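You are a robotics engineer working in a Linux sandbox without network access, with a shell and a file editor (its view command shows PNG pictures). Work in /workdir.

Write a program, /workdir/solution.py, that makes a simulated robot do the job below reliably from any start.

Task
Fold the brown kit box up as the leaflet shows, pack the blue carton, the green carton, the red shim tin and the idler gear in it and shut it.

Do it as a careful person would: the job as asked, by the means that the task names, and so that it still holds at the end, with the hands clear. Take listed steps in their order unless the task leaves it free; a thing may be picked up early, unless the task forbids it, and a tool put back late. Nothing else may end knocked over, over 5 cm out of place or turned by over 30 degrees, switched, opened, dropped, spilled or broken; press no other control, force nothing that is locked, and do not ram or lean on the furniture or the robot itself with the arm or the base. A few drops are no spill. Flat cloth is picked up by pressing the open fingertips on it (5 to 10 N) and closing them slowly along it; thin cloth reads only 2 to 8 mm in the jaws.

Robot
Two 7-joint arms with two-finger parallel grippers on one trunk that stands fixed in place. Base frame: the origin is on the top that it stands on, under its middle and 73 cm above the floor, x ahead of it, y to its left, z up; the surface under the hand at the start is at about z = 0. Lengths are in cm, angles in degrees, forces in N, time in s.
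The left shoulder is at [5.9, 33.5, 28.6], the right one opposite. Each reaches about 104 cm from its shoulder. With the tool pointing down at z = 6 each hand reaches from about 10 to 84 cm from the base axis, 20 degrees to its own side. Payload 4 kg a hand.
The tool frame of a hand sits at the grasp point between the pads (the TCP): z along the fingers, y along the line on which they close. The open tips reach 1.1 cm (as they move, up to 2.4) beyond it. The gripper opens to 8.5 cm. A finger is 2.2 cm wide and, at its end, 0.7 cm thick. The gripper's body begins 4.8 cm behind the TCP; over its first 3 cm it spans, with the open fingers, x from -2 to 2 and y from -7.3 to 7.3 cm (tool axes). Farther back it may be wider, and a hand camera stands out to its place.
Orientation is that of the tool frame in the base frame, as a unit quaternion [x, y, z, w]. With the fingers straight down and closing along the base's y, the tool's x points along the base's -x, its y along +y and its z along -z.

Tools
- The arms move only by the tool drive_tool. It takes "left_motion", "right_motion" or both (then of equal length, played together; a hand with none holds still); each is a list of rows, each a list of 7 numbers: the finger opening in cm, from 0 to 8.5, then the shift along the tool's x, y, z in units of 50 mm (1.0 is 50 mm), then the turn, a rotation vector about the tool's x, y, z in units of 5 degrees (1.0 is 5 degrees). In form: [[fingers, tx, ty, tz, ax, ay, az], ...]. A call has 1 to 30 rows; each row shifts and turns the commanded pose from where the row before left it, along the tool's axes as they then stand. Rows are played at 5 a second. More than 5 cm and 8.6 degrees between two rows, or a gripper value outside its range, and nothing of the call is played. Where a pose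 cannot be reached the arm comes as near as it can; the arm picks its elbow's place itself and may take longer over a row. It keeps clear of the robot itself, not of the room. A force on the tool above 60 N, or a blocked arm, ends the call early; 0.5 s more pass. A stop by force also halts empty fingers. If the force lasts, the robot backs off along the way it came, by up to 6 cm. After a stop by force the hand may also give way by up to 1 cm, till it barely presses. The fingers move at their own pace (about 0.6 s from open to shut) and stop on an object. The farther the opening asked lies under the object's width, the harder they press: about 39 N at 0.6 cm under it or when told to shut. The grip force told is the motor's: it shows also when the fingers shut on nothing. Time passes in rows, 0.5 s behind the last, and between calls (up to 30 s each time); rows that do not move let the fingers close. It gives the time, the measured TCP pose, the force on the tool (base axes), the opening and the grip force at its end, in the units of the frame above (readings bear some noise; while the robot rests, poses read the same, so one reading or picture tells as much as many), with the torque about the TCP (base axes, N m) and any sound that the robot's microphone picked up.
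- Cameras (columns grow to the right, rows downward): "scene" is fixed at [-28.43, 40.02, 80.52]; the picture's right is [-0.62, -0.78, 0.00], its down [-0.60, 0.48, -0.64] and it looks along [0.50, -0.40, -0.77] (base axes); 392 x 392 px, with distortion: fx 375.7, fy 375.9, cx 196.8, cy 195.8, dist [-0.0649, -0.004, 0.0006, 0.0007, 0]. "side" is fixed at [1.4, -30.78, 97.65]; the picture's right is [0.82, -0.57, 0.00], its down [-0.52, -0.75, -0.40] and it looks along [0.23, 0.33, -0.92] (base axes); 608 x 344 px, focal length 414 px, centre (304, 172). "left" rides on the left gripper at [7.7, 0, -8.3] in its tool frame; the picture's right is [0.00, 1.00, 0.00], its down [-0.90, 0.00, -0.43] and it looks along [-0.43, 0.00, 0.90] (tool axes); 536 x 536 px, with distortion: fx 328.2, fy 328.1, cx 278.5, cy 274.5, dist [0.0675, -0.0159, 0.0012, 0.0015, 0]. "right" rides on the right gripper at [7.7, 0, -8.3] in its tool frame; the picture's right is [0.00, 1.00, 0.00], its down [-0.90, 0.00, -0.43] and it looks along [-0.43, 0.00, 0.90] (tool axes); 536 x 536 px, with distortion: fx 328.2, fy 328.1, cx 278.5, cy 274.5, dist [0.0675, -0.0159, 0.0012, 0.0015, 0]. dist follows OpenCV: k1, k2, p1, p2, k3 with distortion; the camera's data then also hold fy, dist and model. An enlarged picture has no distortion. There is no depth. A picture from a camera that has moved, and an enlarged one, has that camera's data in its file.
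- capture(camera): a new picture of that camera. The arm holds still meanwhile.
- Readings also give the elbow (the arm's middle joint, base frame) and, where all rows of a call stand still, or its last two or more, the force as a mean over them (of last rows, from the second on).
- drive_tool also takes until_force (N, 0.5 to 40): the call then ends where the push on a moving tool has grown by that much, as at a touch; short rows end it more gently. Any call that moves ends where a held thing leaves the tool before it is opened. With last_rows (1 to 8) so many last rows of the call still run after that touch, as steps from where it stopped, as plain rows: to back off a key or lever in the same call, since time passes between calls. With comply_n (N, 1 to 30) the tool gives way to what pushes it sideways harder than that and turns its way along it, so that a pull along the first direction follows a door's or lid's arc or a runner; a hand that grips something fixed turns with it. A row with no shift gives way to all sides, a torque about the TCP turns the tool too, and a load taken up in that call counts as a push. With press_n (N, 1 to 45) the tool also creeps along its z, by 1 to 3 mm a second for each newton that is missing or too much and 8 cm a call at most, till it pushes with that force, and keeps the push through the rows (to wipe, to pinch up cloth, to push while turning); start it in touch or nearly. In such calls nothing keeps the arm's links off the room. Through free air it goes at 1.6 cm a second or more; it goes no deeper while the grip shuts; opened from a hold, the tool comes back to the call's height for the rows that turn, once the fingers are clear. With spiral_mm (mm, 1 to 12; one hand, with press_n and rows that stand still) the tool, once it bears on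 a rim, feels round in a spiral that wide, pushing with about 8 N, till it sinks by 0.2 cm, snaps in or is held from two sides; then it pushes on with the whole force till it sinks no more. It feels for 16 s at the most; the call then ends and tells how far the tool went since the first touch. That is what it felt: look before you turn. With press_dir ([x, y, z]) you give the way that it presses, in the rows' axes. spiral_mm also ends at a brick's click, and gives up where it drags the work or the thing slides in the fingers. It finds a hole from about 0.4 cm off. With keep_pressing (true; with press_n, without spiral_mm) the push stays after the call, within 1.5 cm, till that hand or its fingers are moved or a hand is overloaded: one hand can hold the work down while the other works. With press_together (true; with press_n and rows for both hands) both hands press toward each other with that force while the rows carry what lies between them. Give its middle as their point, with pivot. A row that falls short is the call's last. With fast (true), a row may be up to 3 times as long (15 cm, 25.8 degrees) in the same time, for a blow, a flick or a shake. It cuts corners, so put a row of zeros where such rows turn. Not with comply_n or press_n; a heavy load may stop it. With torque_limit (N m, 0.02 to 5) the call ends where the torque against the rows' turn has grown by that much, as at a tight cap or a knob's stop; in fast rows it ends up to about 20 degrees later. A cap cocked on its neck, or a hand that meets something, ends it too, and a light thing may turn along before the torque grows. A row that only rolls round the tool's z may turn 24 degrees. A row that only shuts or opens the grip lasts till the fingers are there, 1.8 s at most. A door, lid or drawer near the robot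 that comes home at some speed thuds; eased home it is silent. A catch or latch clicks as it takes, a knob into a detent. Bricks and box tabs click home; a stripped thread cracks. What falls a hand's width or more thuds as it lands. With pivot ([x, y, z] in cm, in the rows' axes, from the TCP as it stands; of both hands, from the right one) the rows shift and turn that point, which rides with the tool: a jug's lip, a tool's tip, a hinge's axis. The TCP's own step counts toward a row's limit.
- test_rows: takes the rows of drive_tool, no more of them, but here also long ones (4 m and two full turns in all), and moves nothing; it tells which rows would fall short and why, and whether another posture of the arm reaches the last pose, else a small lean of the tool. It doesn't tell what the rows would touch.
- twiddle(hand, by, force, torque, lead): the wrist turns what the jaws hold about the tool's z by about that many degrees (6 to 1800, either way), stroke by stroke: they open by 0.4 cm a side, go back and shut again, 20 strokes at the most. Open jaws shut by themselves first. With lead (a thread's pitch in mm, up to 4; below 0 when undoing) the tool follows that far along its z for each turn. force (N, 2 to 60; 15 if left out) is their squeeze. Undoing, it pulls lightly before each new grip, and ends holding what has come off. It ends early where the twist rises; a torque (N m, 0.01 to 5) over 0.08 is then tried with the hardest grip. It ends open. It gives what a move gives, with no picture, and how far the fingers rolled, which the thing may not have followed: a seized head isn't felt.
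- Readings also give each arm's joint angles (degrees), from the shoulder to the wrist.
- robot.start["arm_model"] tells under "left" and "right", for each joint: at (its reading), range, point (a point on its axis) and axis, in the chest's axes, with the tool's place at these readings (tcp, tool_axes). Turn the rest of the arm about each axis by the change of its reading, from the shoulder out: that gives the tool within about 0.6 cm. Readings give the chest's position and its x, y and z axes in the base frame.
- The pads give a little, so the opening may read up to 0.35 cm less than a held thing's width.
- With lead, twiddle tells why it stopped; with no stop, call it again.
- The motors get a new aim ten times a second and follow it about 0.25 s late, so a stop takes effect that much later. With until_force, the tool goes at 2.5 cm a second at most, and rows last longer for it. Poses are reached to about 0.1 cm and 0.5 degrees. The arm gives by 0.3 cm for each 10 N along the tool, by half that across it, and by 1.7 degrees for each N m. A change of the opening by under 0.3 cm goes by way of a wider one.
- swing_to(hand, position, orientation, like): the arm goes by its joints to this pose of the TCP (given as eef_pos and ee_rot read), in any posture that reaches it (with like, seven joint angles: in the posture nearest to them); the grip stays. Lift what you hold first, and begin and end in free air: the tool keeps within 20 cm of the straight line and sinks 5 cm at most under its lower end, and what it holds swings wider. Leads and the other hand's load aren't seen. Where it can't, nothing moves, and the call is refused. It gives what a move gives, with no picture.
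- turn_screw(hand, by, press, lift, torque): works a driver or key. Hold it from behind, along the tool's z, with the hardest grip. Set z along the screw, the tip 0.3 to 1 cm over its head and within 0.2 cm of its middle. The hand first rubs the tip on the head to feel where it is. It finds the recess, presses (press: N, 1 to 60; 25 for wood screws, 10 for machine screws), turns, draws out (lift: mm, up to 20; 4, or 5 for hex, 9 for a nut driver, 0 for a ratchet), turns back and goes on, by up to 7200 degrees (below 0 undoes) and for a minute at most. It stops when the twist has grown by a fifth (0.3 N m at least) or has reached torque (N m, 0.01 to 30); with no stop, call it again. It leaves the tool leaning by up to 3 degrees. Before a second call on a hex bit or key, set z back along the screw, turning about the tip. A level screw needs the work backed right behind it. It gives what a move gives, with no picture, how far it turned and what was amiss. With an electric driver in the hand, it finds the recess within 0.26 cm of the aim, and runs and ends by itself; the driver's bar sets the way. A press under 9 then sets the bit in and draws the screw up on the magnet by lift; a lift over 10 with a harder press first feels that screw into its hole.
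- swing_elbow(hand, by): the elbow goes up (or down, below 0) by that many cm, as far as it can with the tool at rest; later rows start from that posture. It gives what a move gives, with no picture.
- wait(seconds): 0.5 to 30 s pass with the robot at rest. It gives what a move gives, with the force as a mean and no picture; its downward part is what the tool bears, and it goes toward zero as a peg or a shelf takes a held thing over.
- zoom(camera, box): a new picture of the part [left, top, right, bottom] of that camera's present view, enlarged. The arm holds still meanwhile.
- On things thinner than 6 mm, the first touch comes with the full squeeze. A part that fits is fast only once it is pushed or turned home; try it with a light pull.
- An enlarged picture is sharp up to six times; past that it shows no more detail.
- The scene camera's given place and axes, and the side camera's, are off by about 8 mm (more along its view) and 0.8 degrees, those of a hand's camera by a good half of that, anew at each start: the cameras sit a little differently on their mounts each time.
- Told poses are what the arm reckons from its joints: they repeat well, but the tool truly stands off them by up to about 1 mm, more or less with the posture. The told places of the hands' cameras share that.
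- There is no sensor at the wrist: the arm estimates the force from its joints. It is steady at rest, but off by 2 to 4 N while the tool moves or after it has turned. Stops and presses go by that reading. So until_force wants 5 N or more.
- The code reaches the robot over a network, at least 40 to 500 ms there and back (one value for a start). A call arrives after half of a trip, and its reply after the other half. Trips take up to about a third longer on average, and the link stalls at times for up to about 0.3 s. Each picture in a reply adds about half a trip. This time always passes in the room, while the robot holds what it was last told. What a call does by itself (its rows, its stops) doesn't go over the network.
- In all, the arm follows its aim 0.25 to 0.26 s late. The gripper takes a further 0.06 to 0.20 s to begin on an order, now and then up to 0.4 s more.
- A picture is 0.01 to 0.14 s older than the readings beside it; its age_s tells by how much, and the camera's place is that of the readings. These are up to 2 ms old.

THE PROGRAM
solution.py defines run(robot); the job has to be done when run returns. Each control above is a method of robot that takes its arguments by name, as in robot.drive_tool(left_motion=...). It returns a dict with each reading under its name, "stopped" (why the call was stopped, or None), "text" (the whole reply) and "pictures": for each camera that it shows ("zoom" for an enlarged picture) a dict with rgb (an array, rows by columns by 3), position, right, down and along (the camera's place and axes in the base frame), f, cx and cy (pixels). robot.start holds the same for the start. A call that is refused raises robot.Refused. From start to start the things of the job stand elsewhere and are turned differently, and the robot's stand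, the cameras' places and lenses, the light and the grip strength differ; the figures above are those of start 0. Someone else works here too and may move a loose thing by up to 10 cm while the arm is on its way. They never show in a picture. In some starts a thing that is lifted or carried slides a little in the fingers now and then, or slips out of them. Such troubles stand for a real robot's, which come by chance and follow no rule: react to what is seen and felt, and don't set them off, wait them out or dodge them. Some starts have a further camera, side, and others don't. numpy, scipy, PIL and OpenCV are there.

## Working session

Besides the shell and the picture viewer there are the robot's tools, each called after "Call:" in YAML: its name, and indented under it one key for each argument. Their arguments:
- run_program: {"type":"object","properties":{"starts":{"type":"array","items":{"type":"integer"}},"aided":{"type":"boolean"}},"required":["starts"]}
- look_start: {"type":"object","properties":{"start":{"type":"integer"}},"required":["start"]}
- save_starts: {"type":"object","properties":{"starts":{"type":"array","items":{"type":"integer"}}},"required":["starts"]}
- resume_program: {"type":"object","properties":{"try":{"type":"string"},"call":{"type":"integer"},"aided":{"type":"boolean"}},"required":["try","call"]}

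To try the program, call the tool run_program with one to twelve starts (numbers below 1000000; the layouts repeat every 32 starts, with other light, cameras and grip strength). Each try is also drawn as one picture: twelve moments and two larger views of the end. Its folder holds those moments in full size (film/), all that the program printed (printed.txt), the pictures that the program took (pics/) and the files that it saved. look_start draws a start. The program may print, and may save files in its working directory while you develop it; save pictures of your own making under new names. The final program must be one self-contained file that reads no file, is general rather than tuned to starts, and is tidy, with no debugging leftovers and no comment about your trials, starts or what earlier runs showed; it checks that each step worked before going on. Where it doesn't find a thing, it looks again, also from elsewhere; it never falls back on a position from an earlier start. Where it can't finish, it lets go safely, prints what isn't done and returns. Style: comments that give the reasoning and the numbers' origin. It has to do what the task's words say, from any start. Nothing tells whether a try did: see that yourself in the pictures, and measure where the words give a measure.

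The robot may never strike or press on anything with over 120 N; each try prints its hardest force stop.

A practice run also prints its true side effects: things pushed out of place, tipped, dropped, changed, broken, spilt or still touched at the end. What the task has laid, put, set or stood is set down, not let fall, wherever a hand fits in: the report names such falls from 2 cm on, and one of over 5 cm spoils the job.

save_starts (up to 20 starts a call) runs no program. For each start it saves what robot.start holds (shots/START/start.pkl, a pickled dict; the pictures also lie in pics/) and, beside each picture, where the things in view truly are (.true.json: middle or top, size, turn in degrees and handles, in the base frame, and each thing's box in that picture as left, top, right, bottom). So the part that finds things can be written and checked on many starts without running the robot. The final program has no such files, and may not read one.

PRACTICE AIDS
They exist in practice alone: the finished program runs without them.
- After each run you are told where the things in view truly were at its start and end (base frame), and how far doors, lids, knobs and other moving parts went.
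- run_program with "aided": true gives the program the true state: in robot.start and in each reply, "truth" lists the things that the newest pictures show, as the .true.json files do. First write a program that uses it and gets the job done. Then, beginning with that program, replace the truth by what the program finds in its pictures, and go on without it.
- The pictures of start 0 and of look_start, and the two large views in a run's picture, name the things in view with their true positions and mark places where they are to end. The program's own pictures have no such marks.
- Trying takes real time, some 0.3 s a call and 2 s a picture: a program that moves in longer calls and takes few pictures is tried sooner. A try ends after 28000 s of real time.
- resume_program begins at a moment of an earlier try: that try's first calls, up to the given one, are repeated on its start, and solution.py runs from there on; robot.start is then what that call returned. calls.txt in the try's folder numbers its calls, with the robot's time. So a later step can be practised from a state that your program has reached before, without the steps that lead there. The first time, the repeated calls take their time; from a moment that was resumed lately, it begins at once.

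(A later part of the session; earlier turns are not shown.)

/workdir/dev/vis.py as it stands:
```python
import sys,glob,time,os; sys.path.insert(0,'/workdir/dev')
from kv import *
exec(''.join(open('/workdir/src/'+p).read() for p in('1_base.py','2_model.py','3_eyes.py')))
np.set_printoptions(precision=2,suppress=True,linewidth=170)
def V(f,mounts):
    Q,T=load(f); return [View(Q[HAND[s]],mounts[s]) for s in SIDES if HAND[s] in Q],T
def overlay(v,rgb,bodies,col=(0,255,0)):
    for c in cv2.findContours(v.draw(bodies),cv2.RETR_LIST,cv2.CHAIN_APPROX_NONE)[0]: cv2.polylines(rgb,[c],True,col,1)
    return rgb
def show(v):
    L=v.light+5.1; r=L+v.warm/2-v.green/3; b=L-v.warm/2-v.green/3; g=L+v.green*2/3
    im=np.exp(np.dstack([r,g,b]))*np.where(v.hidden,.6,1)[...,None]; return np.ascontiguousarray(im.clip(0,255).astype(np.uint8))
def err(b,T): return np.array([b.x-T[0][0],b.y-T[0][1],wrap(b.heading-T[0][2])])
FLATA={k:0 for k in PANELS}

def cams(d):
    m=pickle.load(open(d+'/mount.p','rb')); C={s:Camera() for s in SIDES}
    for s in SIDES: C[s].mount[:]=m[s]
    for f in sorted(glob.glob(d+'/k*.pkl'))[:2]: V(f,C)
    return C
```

```bash
cd /workdir && cat dev/dbg.py; echo ------; cat dev/drop.py; echo ------; cat dev/x109.py; echo -----; cat lgs; ls dev; diff src_080/5_run.py src/5_run.py | head -300
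```

```text
# ======== debug layer
import pickle, time, traceback
def print(*a):
    with open('log.txt','a') as fh: fh.write(' '.join(str(x) for x in a)+'\n')
def f(v,n=1): return str(np.round(np.array(v,float),n).tolist()).replace(', ',',').replace('.0,',',').replace('.0]',']')
TR={}; SEEN={}; G={'n':0,'t':0,'call':0,'w0':time.time()}
NAMES={'front wall':'front','wall top':'top','inner wall':'inner','back wall':'back','lid':'lid','lid flap':'flap'}
for k_,w_ in((1,'right'),(-1,'left')):
    NAMES.update({w_+' side':('side',k_),w_+' front ear':('front ear',k_),w_+' back ear':('back ear',k_),w_+' lid wing':('wing',k_)})
def short(k): return k if isinstance(k,str) else ''.join(w[0] for w in k[0].split())+'+-'[k[1]<0]
def absorb(r):
    for t in r.get('truth') or []: TR[t['name'].replace('brown kit box','').strip() or 'box']=t
def truth_state():
    b=TR['box']
    return (Frame(*b['centre'][:2],wrap(b['yaw']-90)),{v:TR.get(k,{}).get('now',0) for k,v in NAMES.items()},
            {n:Frame(*TR[n]['centre'][:2],TR[n]['yaw']) for n in PARTS if n in TR})
def keep(tag,P):
    G['n']+=1
    if FAKE: return
    Q={c:{k:(cv2.imencode('.png',v)[1] if k=='rgb' else v) for k,v in p.items()} for c,p in P.items()}
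    T=None
    if TR: b,a,p=truth_state(); T=(tuple(b),a,{k:tuple(v) for k,v in p.items()},dict(TR))
    pickle.dump((Q,T),open(f"k{G['n']:03d}_{tag}.pkl",'wb'))
def state(tag):
    o=''
    if TR:
        b,a,P=truth_state()
        for n,p in P.items():
            if n in SEEN and np.hypot(p.x-SEEN[n].x,p.y-SEEN[n].y)>2.2: tag+=f' [{n[0]}{f(b.local((p.x,p.y,0))[:2] if np.hypot(p.x-b.x,p.y-b.y)<9 else p[:2])}]'
            SEEN[n]=p
        o=f(b)+' '+' '.join(f'{short(k)}={v:.0f}' for k,v in a.items() if abs(v-SEEN.get(k,0))>1.5 and not SEEN.update({k:v}))
    print(f"#{G['call']} t{G['t']:.0f} {tag}",o)
FAKE=False; VERBOSE=set(); G['in']=[]
_call=Arms.call
def call(self,control,**kw):
    r=_call(self,control,**kw); absorb(r); G['call']+=1; G['t']=r.get('t',G['t'])
    if control=='capture': keep(G.get('tag','look'),r['pictures'])
    if r.get('stopped'): print('   STOP',G['call'],str(r['stopped']).replace('the force on the tool changed by as much as was asked','touch')[:90].split('; the commanded')[0])
    for l in r['text'].split('\n'):
        if 'out of reach' in l or 'heard' in l: print('   NOTE',G['call'],l[:170])
    if control=='drive_tool' and G['in'] and G['in'][-1] not in('measure','survey') and not FAKE:
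        b=G['job'].box; o=f"#{G['call']} {G['in'][0]} "+' '.join(f"{HAND[s][0]}{f(b.local(self.pose(s)[0]+self.pose(s)[1][:,2]*2.39))}F{f(r[HAND[s]+'_ft_force'],0)}g{self.gap(s)}" for s in SIDES if HAND[s]+'_motion' in kw)
        if TR:
            tb,ta,_=truth_state(); S=G.setdefault('seen',{})
            o+=' '+f([*b.local((tb.x,tb.y,0))[:2],wrap(tb.heading-b.heading)])+' '+' '.join(f'{short(k)}={v:.0f}' for k,v in ta.items() if abs(v-S.get(k,0))>1.5 and not S.update({k:v}))
        with open('v.txt','a') as fh: fh.write(o.replace('g0.0','')+'\n')
    if control=='drive_tool' and VERBOSE&set(G['in']):
        b=G['job'].box
        state('  . '+' '.join(f"{HAND[s][0]}{f(b.local(self.pose(s)[0]+self.pose(s)[1][:,2]*2.39))}F{f(r[HAND[s]+'_ft_force'],0)}g{self.gap(s)}" for s in SIDES if HAND[s]+'_motion' in kw))
    return r
Arms.call=call
def traced(fn):
    def g(*a,**k):
        G['in'].append(fn.__name__)
        try: return fn(*a,**k)
        finally:
            G['in'].pop(); G.setdefault('did',[]).append(fn.__name__)
            if fn.__name__ in('measure','survey','raise_lid','fold_wing'): state(','.join(x for x in G.pop('did') if x!='measure')+G.pop('pin','')+G.pop('fit',''))
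    return g
for n_ in 'drag raise_side fold_ear roll_front catch_front lock_front carry raise_lid fold_wing fold_flap shut_lid'.split(): globals()[n_]=traced(globals()[n_])
Eyes.measure=traced(Eyes.measure); Eyes.survey=traced(Eyes.survey); Job.transfer=traced(Job.transfer)
_fit=fit_box; _find=find_box
def fit_box(views,box,angles,creases,mounts=()):
    r=_fit(views,box,angles,creases,mounts); return told(*r,creases,mounts) if len(mounts) else r
def find_box(views,guesses,creases): return told(*_find(views,guesses,creases),creases,())
def told(b,a,q,creases,mounts):
    G['fit']=f' q{q:.2f}'
    if TR:
        tb,ta,_=truth_state(); e=vec(b.x-tb.x,b.y-tb.y,wrap(b.heading-tb.heading))
        if np.hypot(*e[:2])>.35 or abs(e[2])>1.5: G['fit']+=' ERR'+f(e)
    else: G['fit']+=f(b)+f([a[c] for c in creases],0)
    if q<.7: print('   LOWQ',G['fit'],f(b),f([a[c] for c in creases],0))
    if len(mounts): pickle.dump(dict(zip(SIDES,mounts)),open('mount.p','wb'))
    return b,a,q
_pin=Eyes.pinpoint
def pin(self,s,expected,ways,floor=0.):
    G['tag']='pin_'+(list(expected)[0].split()[0] if len(expected)==1 else 'all')
    try: _pin(self,s,expected,ways,floor)
    finally: G.pop('tag')
    for name in expected:
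        p=self.parts.get(name)
        if not p: G['pin']=G.get('pin','')+f' {name[0]} MISS'; continue
        t=truth_state()[2].get(name,p) if TR else p
        G['pin']=G.get('pin','')+f' {name[0]} e{p.distance(t):.1f}'+(f(self.box.local((t.x,t.y,0))[:2]) if floor else '')
Frame.local=lambda self,points:(np.asarray(points, float) - (self.x, self.y, 0)) @ turn("z", self.heading)
Eyes.pinpoint=pin
_init=Job.__init__
def init(self,robot): G['job']=self; _init(self,robot)
Job.__init__=init
_run=run
def run(robot):
    absorb(robot.start)
    try: (globals().get('experiment') or _run)(robot)
    except GiveUp as e: print("GIVEUP",e)
    except Exception: print(traceback.format_exc()[-900:].replace("  File","  file"))
    state('end'); print('wall',round(time.time()-G['w0']))

def rep(tag=''):
    a=G['job'].arms; b=G['job'].box; r=a.reading
    state(f'{tag} '+' '.join(f"{HAND[s][0]}{f(b.local(a.pose(s)[0]+a.pose(s)[1][:,2]*2.39),2)}F{f(r[HAND[s]+'_ft_force'],0)}g{a.gap(s)}" for s in SIDES))
def snap(p,size=20,cam='scene'):
    a=G['job'].arms; c=a.call('capture',camera=cam)['pictures'][cam]
    d=G['job'].box.world(p)-c['position']; z=d@c['along']; u=c['cx']+c['f']*(d@c['right'])/z; v=c['cy']+c['f']*(d@c['down'])/z; h=size/2*c['f']/z
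    H,W=c['rgb'].shape[:2]
    try: a.call('zoom',camera=cam,box=[int(max(u-h,0)),int(max(v-h,0)),int(min(u+h,W)),int(min(v+h,H))])
    except Trouble as e: print(e)
def begin(robot):
    if 'arm_model' not in robot.start: robot.start['arm_model']=ARM_MODEL
    j=Job(robot); j.eyes.box,a,j.eyes.parts=truth_state(); j.eyes.angles.update(a)
    for n in PARTS:
        if PARTS[n][1] and n in j.eyes.parts: j.eyes.parts[n]=j.eyes.parts[n]._replace(heading=0)
    for s in SIDES:
        if j.arms.reading[HAND[s]+'_finger_force']>10: j.arms.aim[s]=j.arms.aim[s]._replace(gap=0)
    return j,j.arms,j.box
ARM_MODEL={'left': {'at': [27.89, 25.01, 56.83, 81.3, -20.82, 84.7, -151.73], 'range': [[-175.0, 175.0], [-126.0, 126.0], [-175.0, 175.0], [2.0, 145.0], [-175.0, 175.0], [-117.0, 117.0], [-175.0, 175.0]], 'point': [[6.0, 33.0, -12.83], [6.25, 33.48, 0.0], [14.41, 29.88, 19.07], [22.54, 25.18, 37.91], [41.07, 34.49, 35.77], [50.37, 39.47, 34.8], [50.39, 39.46, 18.06]], 'axis': [[0.0, 0.0, -1.0], [0.4678, 0.8838, 0.0], [0.3737, -0.1978, 0.9062], [-0.4145, 0.8384, 0.3539], [0.8768, 0.4721, -0.0916], [-0.4741, 0.8805, 0.0], [0.0008, 0.0004, -1.0]], 'slides': [False, False, False, False, False, False, False], 'tcp': [50.4, 39.47, 3.85], 'tool_axes': [[-1.0, -0.0005, -0.0008], [-0.0005, 1.0, 0.0004], [0.0008, 0.0004, -1.0]]}, 'right': {'at': [38.06, 18.11, -6.31, 89.7, 2.06, 72.3, 135.31], 'range': [[-175.0, 175.0], [-126.0, 126.0], [-175.0, 175.0], [2.0, 145.0], [-175.0, 175.0], [-117.0, 117.0], [-175.0, 175.0]], 'point': [[6.0, -33.0, -12.83], [6.33, -33.42, 0.0], [11.87, -29.89, 20.0], [16.58, -25.41, 40.02], [30.25, -10.99, 33.71], [37.42, -3.88, 30.49], [37.41, -3.86, 13.74]], 'axis': [[0.0, 0.0, 1.0], [-0.6165, 0.7874, 0.0], [-0.2447, -0.1916, -0.9505], [-0.6949, 0.7183, 0.0341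], [-0.6774, -0.6699, 0.3039], [-0.7032, 0.711, -0.0002], [-0.0002, 0.0, 1.0]], 'slides': [False, False, False, False, False, False, False], 'tcp': [37.41, -3.86, -0.46], 'tool_axes': [[-1.0, 0.0002, -0.0002], [0.0002, 1.0, 0.0], [0.0002, 0.0, -1.0]]}}

def once():
    _a=Job.achieve
    Job.achieve=lambda s,w,a,d,c=(),tries=1:_a(s,w,a,d,c,tries if tries>4 else (1 if 'lock' in w else 2))

def split(n=1):
    _m=Arms.move
    def move(self,paths,wait=0.,**o):
        N=max(map(len,paths.values()))
        for i in range(0,N,n): _m(self,{s:p[i:i+n] or p[-1:] for s,p in paths.items()},wait*(i+n>=N),**o)
    Arms.move=move
------
# injected drops, for practising the recovery
DROPS={'n':0,'per':1,'done':{}}
_take=Transfer.take_along
def take_along(self,route):
    rng=DROPS.setdefault('rng',np.random.default_rng(int(1000*abs(self.eyes.cameras[1].mount).sum())+SEED))
    if not self.floor(route[-1][0]) or DROPS['done'].get(self.name,0)>=DROPS['per']: return _take(self,route)
    DROPS['done'][self.name]=DROPS['done'].get(self.name,0)+1
    a,s=self.arms,self.s; mid,tgt=route[-2][0],route[-1][0]
    self.move(*(self.at(*p) for p in route[:-1]))
    kind=rng.choice(['tilt','wall'],p=[PT,1-PT]); h=route[-1][1]
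    if kind=='wall':
        y=rng.uniform(6.5,11.5); here=mid.toward(tgt,(abs(mid.y)-y)/abs(mid.y-tgt.y))
        self.move(self.at(here,h)); a.grip(s,OPEN)
    else:
        here=mid.toward(tgt,min(rng.choice([0,0,rng.uniform(0,1.5),1]),1)); h=max(h,7)
        for _ in range(20):
            pl=here._replace(heading=rng.choice([-1,1])*rng.uniform(110,170)); ln=max(self.lean-rng.uniform(75,90),-85)
            path=[grasping(here,self.lean,h+3),grasping(here._replace(heading=(here.heading+pl.heading)/2),0,h+3),grasping(pl,0,h+3),grasping(pl,ln,h+3),grasping(pl,ln,h-1.5 if abs(here.y)<17 or pl.heading*here.y>0 else 2.5)]
            if a.can_reach(s,path): break
        path=[w._replace(gap=0) for w in path]
        self.move(*path); a.grip(s,OPEN)
        self.move(*(w._replace(gap=OPEN) for w in path[::-1]))
    self.move(a.above(s,3)); a.grip(s,0)
    del self.eyes.parts[self.name]; self.eyes.attitudes[self.name]=ANYHOW
    G['dropped']=self.name
    raise Trouble('DROP '+kind)
Transfer.take_along=take_along
_state=state
def state(tag):
    j=G.get('job')
    for n in PARTS:
        if j and n in TR and j.eyes.attitudes[n]!=RIGHT_WAY_UP and (n==G.get('dropped') or j.eyes.may_be_tipped(n)):
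            t=TR[n]; p=j.eyes.parts.get(n)
            tag+=f" <{n[0]}{f(j.box.local(t['centre']))} tilt{t['tilt']} {'?'*j.eyes.may_be_tipped(n)} err{np.hypot(p.x-t['centre'][0],p.y-t['centre'][1]) if p else -1:.1f}>"
    _state(tag)
for n_ in ('is_tipped','lay_flat'): setattr(Transfer,n_,traced(getattr(Transfer,n_)))
_ach=Job.achieve
def achieve(self,what,*a,**k):
    try: _ach(self,what,*a,**k)
    except GiveUp as e:
        if not what.startswith('pack') or not GO_ON: raise
        print('GIVEUP',e)
        for n,p in truth_state()[2].items(): self.eyes.parts.setdefault(n,p)
Job.achieve=achieve
SEED=0; PT=.7; GO_ON=False
------
def experiment(robot):
    j,a,b=begin(robot); e=j.eyes
    e.angles.update({'back':40,'lid':0,'flap':45,('wing',1):95,('wing',-1):95})
    e.parts.setdefault('green carton',Frame(8.1,-27.1,159)); e.parts.setdefault('blue carton',Frame(28.7,-22.1,-47))
    for s,m in MOUNT.items(): e.cameras[s].mount[:]=m
    e.measure()
    j.pack(); j.shut()
MOUNT = {1: [-0.7965508973522141, -0.15630947055825778, -1.1452309401995795, 0.2372885270440351, -0.21822445866266194, -0.05096730732488209], -1: [0.426521784707575, -0.0917620251696423, 0.0023216796726250057, -0.10223298335327947, -0.16022068985287594, 0.41032164222143097]}
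-----
#!/bin/bash
# short log: only the unusual lines
n=$(ls /workdir/runs | tail -1 | cut -c1-3); date +%T
for d in /workdir/runs/${1:-$n}_*; do echo "== $(basename $d) $(grep -c catch_front $d/log.txt)c $(grep -c drag $d/log.txt)d"; grep -E "MISS|STOP|Trouble|Stopped|Error|shut_lid|press_lid| e[1-9]|^#.*ERR|^#.*q0\.[0-7]|reach" $d/log.txt | grep -v "row 1[56].*\(touch\|left the\)" | cut -c1-${2:-140} | head -${3:-14}; done
4_job_045.py
cal.py
cal2.py
cam.py
cover.py
dbg.py
drop.py
e1.py
e10.py
e11.py
e12.py
e13.py
e2.py
e3.py
e4.py
e5.py
e6.py
e7.py
e8.py
e9.py
eyes_truth.py
fake.py
flap_ok.py
kv.py
layouts.py
lib0.py
mont.py
pack_ok.py
pv.py
roll_ok.py
shut_ok.py
steps.py
vall.py
vbox.py
verr.py
vfalse.py
vg.py
vis.py
vlid.py
vpart.py
vpin.py
x.py
x109.py
x_old109.py
15a16,20
> def narrow_opening(name):
>     """How far the fingers open round a part in the box."""
>     return PARTS[name][0][0] + 1.3
> 
> 
77c82
<         return self.arms.aim[self.s].gap == 0 and self.arms.gap(self.s) > 1.5
---
>         return self.arms.aim[self.s].gap == 0 and self.arms.gap(self.s) > 1
79,81c84,86
<     def feel_down(self, place):
<         """Sink straight to the ground, or until something is met; gives the height that is left."""
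<         self.move(self.arms.above(self.s, -self.height(place))._replace(step=0.45), until_force=9)
---
>     def feel_down(self, place, height=0):
>         """Sink straight to a height, or until something is met; gives the height that is reached."""
>         self.move(self.arms.above(self.s, height - self.height(place))._replace(step=0.45), until_force=9)
100,105c105,108
<     def pick_up(self, source, square):
<         length, width, _ = PARTS[self.name][0]
<         # A last look from right above: the part may have been moved meanwhile.
<         known = self.eyes.parts[self.name]
<         seen = self.look_at(source)
<         swivel = 0 if self.floor(source) else (seen.heading - known.heading + 45) % 90 - 45
---
>     def approach(self, source):
>         """Look from right above, as the part may have been moved meanwhile; gives the corrected hold."""
>         known, seen = self.eyes.parts[self.name], self.look_at(source)
>         swivel = (seen.heading - known.heading + 45) % 90 - 45
108,110c111,118
<         grasp = seen._replace(heading=known.heading + swivel).place(*known.relative(source))
<         self.move(self.at(grasp, 5.5, length + 1.3) if self.floor(source) else self.at(grasp, 3))
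<         if self.feel_down(grasp) > 0.6:
---
>         hold = seen._replace(heading=known.heading + swivel).place(*known.relative(source))
>         self.move(self.at(hold, 5.5, narrow_opening(self.name) if self.floor(source) else OPEN))
>         return hold
> 
>     def is_tipped(self, hold):
>         """Shut the fingers just above the height of a lying part: they catch one that stands or leans."""
>         opening = self.arms.aim[self.s].gap
>         if self.feel_down(hold, 2.2) > 2.8:
112c120,129
<         if not width - 0.7 < self.arms.grip(self.s) < (length if square else np.hypot(length, width)) + 0.5:
---
>         caught = self.arms.grip(self.s) > 1
>         self.arms.grip(self.s, opening)
>         return caught
> 
>     def pick_up(self, hold, square, tipped):
>         length, width, height = PARTS[self.name][0]
>         if self.feel_down(hold) > (2.3 if tipped else 0.6):
>             raise Trouble(f"the fingers do not get round the {self.name}")
>         least, most = height if tipped else width, length if square else np.hypot(length, width)
>         if not least - 0.7 < self.arms.grip(self.s) < most + 0.5:
117c134,136
<         self.move(self.at(*route[0], step=2), *(self.at(*point) for point in route[1:]))
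---
>         hanging = self.height(route[0][0])
>         first, *rest = (self.at(place, height + hanging) for place, height in route)
>         self.move(first._replace(step=2), *rest)
120a140
>             self.eyes.attitudes[self.name] = ANYHOW
123a144,150
>     def lay_flat(self, part):
>         """Push a part that stands on edge over backward, which leaves its label on top."""
>         before, beyond = (part.place(x, 0)._replace(heading=0) for x in (3.5, -1))
>         self.move(self.at(before, 6, 0), wait=0.6)
>         self.feel_down(before, 3)
>         self.move(self.at(beyond, 3, step=0.5))
> 
129c156,159
<             self.pick_up(source, square=self.floor(target) > 0)
---
>             hold = self.approach(source)
>             fallen = self.eyes.may_be_tipped(self.name)
>             tipped = fallen and self.is_tipped(hold)
>             self.pick_up(hold, self.floor(target) > 0, tipped)
135c165,170
<             self.look_at(here)
---
>             if fallen and not tipped:
>                 self.eyes.attitudes[self.name] = LEVEL
>             seen = self.look_at(here)
>             if tipped:
>                 self.lay_flat(seen)
>                 self.look_at(here)
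205,206d239
<         if is_inside(self.box, part):
<             return [(0, part._replace(heading=self.box.heading))]
213a247,248
>         if is_inside(self.box, part):
>             holds = [(cost + 200 * self.crowding(name, hold), hold) for cost, hold in holds]
215a251,258
>     def crowding(self, name, hold):
>         """By how much, in the box, the fingers' backs would overlap the walls and their tips the other parts."""
>         half = narrow_opening(name) / 2
>         backs = [self.box.relative(hold.place(x, s * (half + 1.9))) for x in (-HALF_WIDTH, HALF_WIDTH) for s in SIDES]
>         overlaps = [max(abs(x) - DOUBLE_X, abs(y) - WALL_Y) for x, y, _ in backs]
>         overlaps += [3.5 - hold.place(0, s * (half + PAD)).distance(part) for part in self.others(name) for s in SIDES]
>         return max(0, *overlaps)
> 
231c274
<                 if is_inside(self.box, place) and not -24 <= toward_wall <= 12:
---
>                 if is_inside(self.box, place) and (lean if place is source else not -24 <= toward_wall <= 12):
272c315,316
<             path = [(midway(source), CRUISE), *descent, *route, (target, 0), (target, CRUISE)]
---
>             pushes = [(target.place(*polar(4, a)), 3) for a in range(0, 360, 90) if self.eyes.may_be_tipped(name)]
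>             path = [(midway(source), CRUISE), *descent, *route, (target, 0), *pushes, (target, CRUISE)]
279c323,324
<         free = [Frame(x, s * y, 0) for x in (22, 26, 30) for y in range(22, 40, 3) for s in SIDES]
---
>         rows = (22, 26) if self.eyes.may_be_tipped(name) else (22, 26, 30)  # laid flat, it must not pass the table's edge
>         free = [Frame(x, s * y, 0) for x in rows for y in range(22, 40, 3) for s in SIDES]
289c334
<                          lambda: clearance(area, self.eyes.parts[name]) > radius)
---
>                          lambda: clearance(area, self.eyes.parts[name]) > radius, tries=6)
298c343
<         corners = part_body(name, self.box.relative(part))
---
>         corners = self.box.relative(part).world(part_shape(name)[0])
300a346
>         blocks = any((abs(rim - spot) < needed).all(1).any() for spot in self.free_spots(self.eyes.parts.values()))
302c348
<                 and not any((abs(rim - spot) < needed).all(1).any() for spot in self.free_spots(self.eyes.parts.values())))
---
>                 and not blocks and not self.eyes.may_be_tipped(name))
309c355,356
<                 return self.transfer(name, [self.box.place(*spot) for spot in self.free_spots(self.others(name))])
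---
>                 if not self.eyes.may_be_tipped(name):
>                     return self.transfer(name, [self.box.place(*spot) for spot in self.free_spots(self.others(name))])
321c368
<             self.achieve(f"pack the {name}", lambda: put_in(name), lambda: self.is_packed(name), tries=6)
---
>             self.achieve(f"pack the {name}", lambda: put_in(name), lambda: self.is_packed(name), tries=10)
```

```bash
cd /workdir && cut -c1-220 runs/081_start109/log.txt | head -90; ls runs/081_start109 | head -5; ls runs | tail -3; nproc
```

```text
#4 t438  q0.87 [30.5,0,0] front=89 top=85 inner=94 s+=90 fe+=90 be+=89 w+=97 s-=89 fe-=90 be-=90 w-=93
#25 t480 transfer,transfer g e0.1 g e0.1 q0.88 [g[21.1,34]] [30.5,0,0] back=39 flap=45
Trouble while trying to pack the green carton: DROP tilt
#51 t532 transfer g e0.1 q0.86 <g[-0.5,-1.1,1.2] tilt180 ? err0.5> [g[-0.6,-1.1]] [30.5,0,0] 
#62 t554 transfer,carry q0.86 <g[-0.6,-1,1.2] tilt180 ? err0.4> [30.5,0,-35] 
#72 t573 transfer,carry q0.84 <g[-0.6,-0.9,1.2] tilt180 ? err0.3> [30.6,0,-35] 
#82 t591 transfer,carry q0.77 <g[-0.6,-1,1.2] tilt180 ? err0.4> [30.6,0,-35] top=84 inner=96
#92 t609 transfer,carry q0.75 <g[-0.6,-1,1.2] tilt180 ? err0.4> [30.7,0,-35] 
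#102 t628 transfer,carry q0.77 <g[-0.6,-1,1.2] tilt180 ? err0.4> [30.6,-0.1,-35] 
#112 t646 transfer,carry q0.77 <g[-0.7,-1,1.2] tilt180 ? err0.4> [30.6,0,-35] 
#122 t665 transfer,carry q0.78 <g[-0.6,-1,1.2] tilt180 ? err0.3> [30.6,0,-35] 
#132 t683 transfer,carry q0.77 <g[-0.6,-1,1.2] tilt180 ? err0.4> [30.6,0,-35] 
GIVEUP could not pack the green carton
Trouble while trying to pack the idler gear: DROP tilt
   LOWQ  q0.61 [30.6,0.1,-36.4] []
#160 t740 transfer i e0.2 q0.88 <g[1.2,-2.7,1.2] tilt180 ? err2.9> <i[-5.8,0.2,2.3] tilt90 ? err0.2> [g[1.3,-2.7]] [i[-5.8,0.2]] [30.6,0,-35] back=35
Trouble while trying to pack the idler gear: the idler gear has moved
#175 t765 transfer g e0.1[1.2,-2.7] i e0.2[-5.8,0.2] q0.85 <g[1.2,-2.7,1.2] tilt180 ? err0.1> <i[-5.8,0.2,2.3] tilt90 ? err0.2> [30.6,0,-35] 
#205 t824 is_tipped,lay_flat,transfer g e0.1[1.2,-2.7] i e0.2[-5.8,0.2] i e0.2 i e1.1 q0.71 <g[1.2,-2.6,1.2] tilt180 ? err0.1> <i[-19.8,13.7,0.9] tilt0 ? err1.1> [i[20.6,20.5]] [30.8,-1.3,-30] back=32
Trouble while trying to pack the idler gear: the idler gear has moved
#220 t847 transfer i e1.3 q0.73 <g[1.3,-2.7,1.2] tilt180 ? err0.1> <i[-19.8,13.7,0.9] tilt0 ? err1.3> [30.8,-1.3,-30] 
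#244 t896 is_tipped,transfer i e0.8 i e0.2 q0.75 <g[1.3,-2.6,1.2] tilt180 ? err0.1> <i[-20.1,15.3,0.9] tilt0  err0.2> [30.8,-1.3,-30] 
   STOP 255 stopped in row 22 (right hand): touch
   STOP 257 stopped in row 20 (right hand): touch
#266 t947 transfer i e0.3 i e0.0 q0.73 <g[1.3,-2.6,1.2] tilt180 ? err0.2> <i[-20.1,15.7,0.9] tilt0  err0.0> [30.8,-1.3,-30] 
   STOP 277 stopped in row 14 (left hand): touch
#289 t998 transfer i e0.2 i e0.2 q0.74 <g[1.3,-2.6,1.2] tilt180 ? err0.2> <i[-20,15.6,0.9] tilt0  err0.2> [30.8,-1.3,-30] 
   STOP 300 stopped in row 21 (right hand): touch
   STOP 302 stopped in row 19 (right hand): touch
#311 t1049 transfer i e0.2 i e0.2 q0.72 <g[1.3,-2.6,1.2] tilt180 ? err0.1> <i[-20.4,15.1,0.9] tilt0  err0.2> [30.8,-1.3,-30] 
   STOP 322 stopped in row 21 (right hand): touch
   STOP 324 stopped in row 22 (right hand): touch
#333 t1101 transfer i e0.2 i e0.3 q0.74 <g[1.3,-2.6,1.2] tilt180 ? err0.1> <i[-20.6,14.6,0.9] tilt0  err0.3> [30.8,-1.3,-30] 
   STOP 344 stopped in row 22 (right hand): touch
#355 t1152 transfer i e0.2 i e0.2 q0.75 <g[1.3,-2.6,1.2] tilt180 ? err0.2> <i[-20.4,14.7,0.9] tilt0  err0.2> [30.8,-1.4,-30] 
GIVEUP could not pack the idler gear
Trouble while trying to pack the blue carton: DROP tilt
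#381 t1208 transfer b e0.1 q0.74 <b[-3.2,-5.5,3.7] tilt90 ? err1.4> <g[1.4,-2.6,1.2] tilt180 ? err0.2> [b[-3.2,-5.6]] [30.9,-1.2,-30] 
Trouble while trying to pack the blue carton: the blue carton has moved
#398 t1236 transfer g e0.2[1.4,-2.6] b e0.5[-3.2,-5.5] q0.73 <b[-3.2,-5.5,3.7] tilt90 ? err0.5> <g[1.4,-2.6,1.2] tilt180 ? err0.2> [30.9,-1.2,-30] 
   STOP 408 stopped in row 7 (left hand): touch
Trouble while trying to pack the blue carton: the fingers do not get round the blue carton
#417 t1271 is_tipped,transfer g e0.1[1.4,-2.6] b e0.5[-3.2,-5.5] q0.73 <b[-3.2,-5.5,3.7] tilt90 ? err0.5> <g[1.4,-2.6,1.2] tilt180 ? err0.1> [30.9,-1.2,-30] 
   STOP 427 stopped in row 7 (left hand): touch
Trouble while trying to pack the blue carton: the fingers do not get round the blue carton
#436 t1306 is_tipped,transfer g e0.1[1.4,-2.6] b e0.4[-3.2,-5.5] q0.73 <b[-3.2,-5.5,3.7] tilt90 ? err0.4> <g[1.3,-2.6,1.2] tilt180 ? err0.1> [30.9,-1.2,-30] 
   STOP 446 stopped in row 8 (left hand): touch
Trouble while trying to pack the blue carton: the fingers do not get round the blue carton
#455 t1342 is_tipped,transfer g e0.1[1.3,-2.6] b e0.5[-3.2,-5.5] q0.76 <b[-3.2,-5.5,3.7] tilt90 ? err0.5> <g[1.3,-2.6,1.2] tilt180 ? err0.1> [30.9,-1.3,-30] 
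Trouble while trying to pack the blue carton: the blue carton is not where it should be
#472 t1372 transfer g e0.1[1.3,-2.6] b MISS q0.73 <b[-3.2,-5.6,3.7] tilt90 ? err1.6> <g[1.3,-2.6,1.2] tilt180 ? err0.1> [30.9,-1.3,-30] 
Trouble while trying to pack the blue carton: the blue carton has moved
#489 t1400 transfer g e0.2[1.3,-2.6] b e0.4[-3.2,-5.6] q0.73 <b[-3.2,-5.6,3.7] tilt90 ? err0.4> <g[1.3,-2.6,1.2] tilt180 ? err0.2> [30.9,-1.3,-30] 
   STOP 499 stopped in row 7 (left hand): touch
Trouble while trying to pack the blue carton: the fingers do not get round the blue carton
#508 t1436 is_tipped,transfer g e0.1[1.3,-2.6] b e0.3[-3.2,-5.6] q0.77 <b[-3.1,-5.4,3.6] tilt90 ? err0.4> <g[1.5,-2.4,1.2] tilt180 ? err0.3> [31.2,-1.1,-29] be-=88
Trouble while trying to pack the blue carton: the blue carton is not where it should be
#525 t1465 transfer g e0.1[1.5,-2.4] b MISS q0.77 <b[-3.1,-5.4,3.6] tilt90 ? err1.5> <g[1.5,-2.3,1.2] tilt180 ? err0.1> [31.2,-1.1,-29] 
Trouble while trying to pack the blue carton: the blue carton has moved
#542 t1494 transfer g e0.2[1.5,-2.3] b e0.5[-3.1,-5.4] q0.75 <b[-3.1,-5.4,3.6] tilt90 ? err0.5> <g[1.5,-2.4,1.2] tilt180 ? err0.2> [31.2,-1.1,-29] 
GIVEUP could not pack the blue carton
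Trouble while trying to pack the red shim tin: DROP tilt
#567 t1542 transfer r e0.1 q0.76 <b[-3.1,-5.4,3.6] tilt90 ? err0.5> <g[1.5,-2.3,1.2] tilt180 ? err0.1> <r[-3.3,2.3,1.2] tilt0 ? err0.3> [r[-3.3,2.3]] [31.2,-1.1,-29] 
#592 t1589 is_tipped,transfer g e0.2[1.5,-2.3] b e0.5[-3.1,-5.4] r e0.1[-3.3,2.3] r e0.1 q0.87 <b[-3.1,-5.1,3.6] tilt90 ? err0.6> <g[1.6,-1.8,1.2] tilt180 ? err0.4> <r[6.2,-18.6,0.9] tilt0  err0.1> [r[26.1,-21.9]] [29.5,
#614 t1630 transfer r e0.0 g e0.1[1.6,-1.8] b MISS r e0.1[-3.2,3.8] q0.87 <b[-3.1,-5.1,3.6] tilt90 ? err0.6> <g[1.6,-1.9,1.2] tilt180 ? err0.1> <r[-3.1,3.7,1.2] tilt0  err0.1> [r[-3.2,3.7]] [29.5,-2.6,-29] 
#614 t1630 end <b[-3.1,-5.1,3.6] tilt90 ? err0.6> <g[1.6,-1.9,1.2] tilt180 ? err0.1> <r[-3.1,3.7,1.2] tilt0  err0.1> [29.5,-2.6,-29] 
wall 1502
calls.txt
film
film.png
k001_look.pkl
k002_look.pkl
080_start124
080_start125
081_start109
2
```

```bash
cd /workdir; cat dev/kv.py; cat dev/vpin.py; cat dev/fake.py | head -60
```

```text
import sys,pickle,cv2,numpy as np,glob
def load(f):
    Q,T=pickle.load(open(f,'rb'))
    for p in Q.values(): p['rgb']=cv2.imdecode(p['rgb'],1)
    return Q,T
def mont(ims,cols,w,out='/workdir/v/a.png'):
    ims=[cv2.resize(i,(w,w*i.shape[0]//i.shape[1]),interpolation=cv2.INTER_AREA) for i in ims]; h=max(i.shape[0] for i in ims)
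    M=np.zeros((-(-len(ims)//cols)*h,cols*w,3),np.uint8)
    for k,i in enumerate(ims): M[k//cols*h:k//cols*h+i.shape[0],k%cols*w:k%cols*w+w]=i if i.ndim==3 else i[...,None]
    cv2.imwrite(out,M[...,::-1])
if __name__=='__main__':
    ims=[]
    for f in sys.argv[3:]: ims+=[p['rgb'] for p in load(f)[0].values()]
    mont(ims,int(sys.argv[1]),int(sys.argv[2]))
"""errors of pin views; montage of the bad ones"""
exec(open('/workdir/dev/vis.py').read())
from collections import defaultdict
R=defaultdict(list); ims=[]; _f=fit_part; last={}
def fit_part(view,name,near,colour,*a):
    r=_f(view,name,near,colour,*a); last.setdefault(name,[]).append((r,colour)); return r
for d in sorted(os.path.dirname(p) for p in glob.glob(sys.argv[1]+"/mount.p")):
    m=cams(d)
    for f in [f for f in sorted(glob.glob(d+"/k*pin*.pkl")) if "all" not in f]:
        (v,),T=V(f,m); n=[n for n in PARTS if n.startswith(f.split('_')[-1][:-4])][0]
        if not T: continue
        p=Frame(*T[2][n]); inb=p.distance(Frame(*T[0]))<8
        v.position[2]-=.3*inb; last.clear(); F=spot_parts(v,{n:Frame(p.x+np.random.randn()*.4,p.y+np.random.randn()*.4,0)}); e=F[n][1].distance(p) if n in F else 9
        R[n,bool(inb)].append((e,F[n][0] if n in F else 0))
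        if e>float(os.environ.get('E',.55)):
            im=show(v); u=v.project((p.x,p.y,1))[0][0]; q=0
            if n in last:
                (q,g),c=max(last[n],key=lambda r:r[0][0]); overlay(v,im,[part_body(n,g)])
                for c in cv2.findContours(np.uint8(c),cv2.RETR_LIST,cv2.CHAIN_APPROX_NONE)[0]: cv2.polylines(im,[c],True,(255,0,0),1)
            im=cv2.getRectSubPix(im,(220,220),tuple(map(float,u.clip(0,535)))); cv2.putText(im,f'{d[-3:]} {n[0]} e{e:.1f} q{q:.2f}',(2,12),0,.45,(255,255,0)); ims.append(im)
for k,r in sorted(R.items()): r=np.array(r); ok=r[:,0]<9; print(k,len(r),'miss',(~ok).sum(),'mean',r[ok].mean(0),'max e',r[ok,0].max().round(2),'min q',r[ok,1].min().round(2))
if ims: mont(ims[:18],6,220)
"""offline kinematic check: python3 dev/fake.py START"""
import sys,os,pickle,json,glob,numpy as np
from scipy.spatial.transform import Rotation as Rot
os.makedirs('/tmp/fk',exist_ok=True); os.chdir('/tmp/fk')
src=''.join(open('/workdir/'+p).read() for p in('src/1_base.py','src/2_model.py','dev/eyes_truth.py','src/4_job.py','src/5_run.py','dev/dbg.py'))
M={}; exec(compile(src,'sol','exec'),M); M['FAKE']=True; M['print']=lambda *a:None
st=pickle.load(open('/workdir/shots/31/start.pkl','rb')); Frame=M['Frame']; H=M['HAND']
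def body(p,R,g):
    w=5.2+g*.13
    S=[(0,s*(g/2+.6),1.6,.8) for s in(1,-1)]+[(0,s*(g/2+1.6),-2.5,1.6) for s in(1,-1)]+[(0,s*w,-6.3,1.4) for s in(1,-1)]+[(0,0,z,3.9) for z in(-9,-13,-18,-24)]+[(0,0,-31,5)]+[(-3.6,s,z,1.8) for s in(1,-1) for z in(-7.5,-10.5)]+[(7.7,0,-8.6,2),(7,0,-13.5,3)]
    S=np.array(S); return S[:,:3]@R.T+p,S[:,3]
class Fake:
    class Refused(Exception): pass
    def __init__(s):
        s.start=st; s.ch={k:M['Chain'](st,H[k]) for k in(1,-1)}; s.q={k:np.array(st[H[k]+'_joint angles']) for k in(1,-1)}
        s.P={k:list(s.ch[k].forward(s.q[k])[:2])+[8.5] for k in(1,-1)}; s.t=0; s.m={}; s.fake_gap=.9
    def rd(s):
        r={'stopped':None,'text':'','t':s.t}
        for k in(1,-1):
            p,R,g=s.P[k]; r.update({H[k]+'_eef_pos':p.tolist(),H[k]+'_ee_rot':Rot.from_matrix(R).as_quat().tolist(),H[k]+'_finger_gap':g,H[k]+'_joint angles':s.q[k].tolist()})
        return r
    def lo(s,n,v):
        if n==os.environ.get('W') and v<float(os.environ.get('V',0)): print('   ',n,round(v,1),[np.round(s.P[k][0],1).tolist()+[round(float(s.P[k][2]),1)] for k in(1,-1)])
        s.m[n]=min(s.m.get(n,999),v)
    def drive_tool(s,left_motion=None,right_motion=None,**kw):
        n=len(left_motion or right_motion); s.t+=n*.2+.65
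        for i in range(n):
            for k,m in((1,left_motion),(-1,right_motion)):
                if not m: continue
                r=np.array(m[i]); assert np.linalg.norm(r[1:4])<=1 and np.linalg.norm(r[4:])*5<=8.6 and 0<=r[0]<=8.5
                p,R,_=s.P[k]; s.P[k]=[p+R@r[1:4]*5,R@Rot.from_rotvec(np.radians(r[4:]*5)).as_matrix(),r[0]]
                for _ in range(6):
                    p,R,pt,ax=s.ch[k].forward(s.q[k]); e=np.r_[(s.P[k][0]-p)/31,Rot.from_matrix(s.P[k][1]@R.T).as_rotvec()]
                    J=np.r_[np.cross(ax,p-pt).T/31,ax.T]; s.q[k]=s.q[k]+.7*np.degrees(J.T@np.linalg.solve(J@J.T+1e-3*np.eye(6),e))
                h=H[k][0]; q=s.q[k]; s.lo(h+'d',np.linalg.norm(pt[5]-pt[1])); s.lo(h+'j6',q[5]); s.lo(h+'j2',q[1]); s.lo(h+'lim',min(175-abs(q[[0,2,4,6]]).max(),117-abs(q[5])))
            (a,ra),(b,rb)=body(*s.P[1]),body(*s.P[-1]); s.lo('hh',(np.linalg.norm(a[:,None]-b,axis=2)-ra[:,None]-rb).min())
            c=np.r_[a,b]; rc=np.r_[ra,rb]
            s.lo('pole',min((np.hypot(c[:,0],c[:,1])-2-rc).min(),(np.linalg.norm(np.maximum(abs(c-[0,0,5.5])-[7,4,5.5],0),axis=1)-rc).min()))
            s.lo('leaf',np.hypot(np.maximum(-.8*(c[:,0]-43.3)+.6*c[:,2],0),np.maximum(abs(c[:,1])-31,0)).__sub__(rc).min())
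        return s.rd()
    def swing_to(s,hand,position,orientation,like):
        k=1 if hand=='left' else -1; s.q[k]=np.array(like); s.P[k][:2]=np.array(position),Rot.from_quat(orientation).as_matrix(); s.t+=2.5; s.m['swing']=s.m.get('swing',0)+1; return s.rd()
R=Fake(); A=M['Arms'](R)
import inspect
def gap(s):
    n=[x.function for x in inspect.stack(0)[1:4]]
    return .9 if 'pinch_front' in n else .66 if n[0]=='fold_wing' else .3
A.gap=gap
def go(tag,fn,*a,look=None):
    t=R.t; R.m={}; o=fn(A,*a)
    if look: A.park({k:[M['station'](Frame(look.x,look.y,0),k)] for k in(1,-1)})
    print(f'{tag:9s} {R.t-t:3.0f}s',' '.join(f'{k}={v:.0f}' if k[1]=='j' or 'lim' in k else f'{k}={v:.1f}' for k,v in sorted(R.m.items()))); return o
F,L,W,P=[M[k+'_PLACE'] for k in('FLAT','LID','LID','SHUT')]
for k in(1,-1): A.swing(k,M['station'](F,k))
go('drag',M['drag'],Frame(17.2,3.5,-36),F,look=F)
b=Frame(15.1,-2.5,164)
for g in M['strokes'](b): go('turn',M['drag'],b,g,look=F); b=g
for k in(1,-1): go('side',M['raise_side'],F,k,look=F)
for k in(1,-1): go('ear',M['fold_ear'],F,k,1,look=F)
go('roll',M['roll_front'],F,look=F); go('catch',M['catch_front'],F,look=F); go('carry',M['carry'],F,L,look=L)
```

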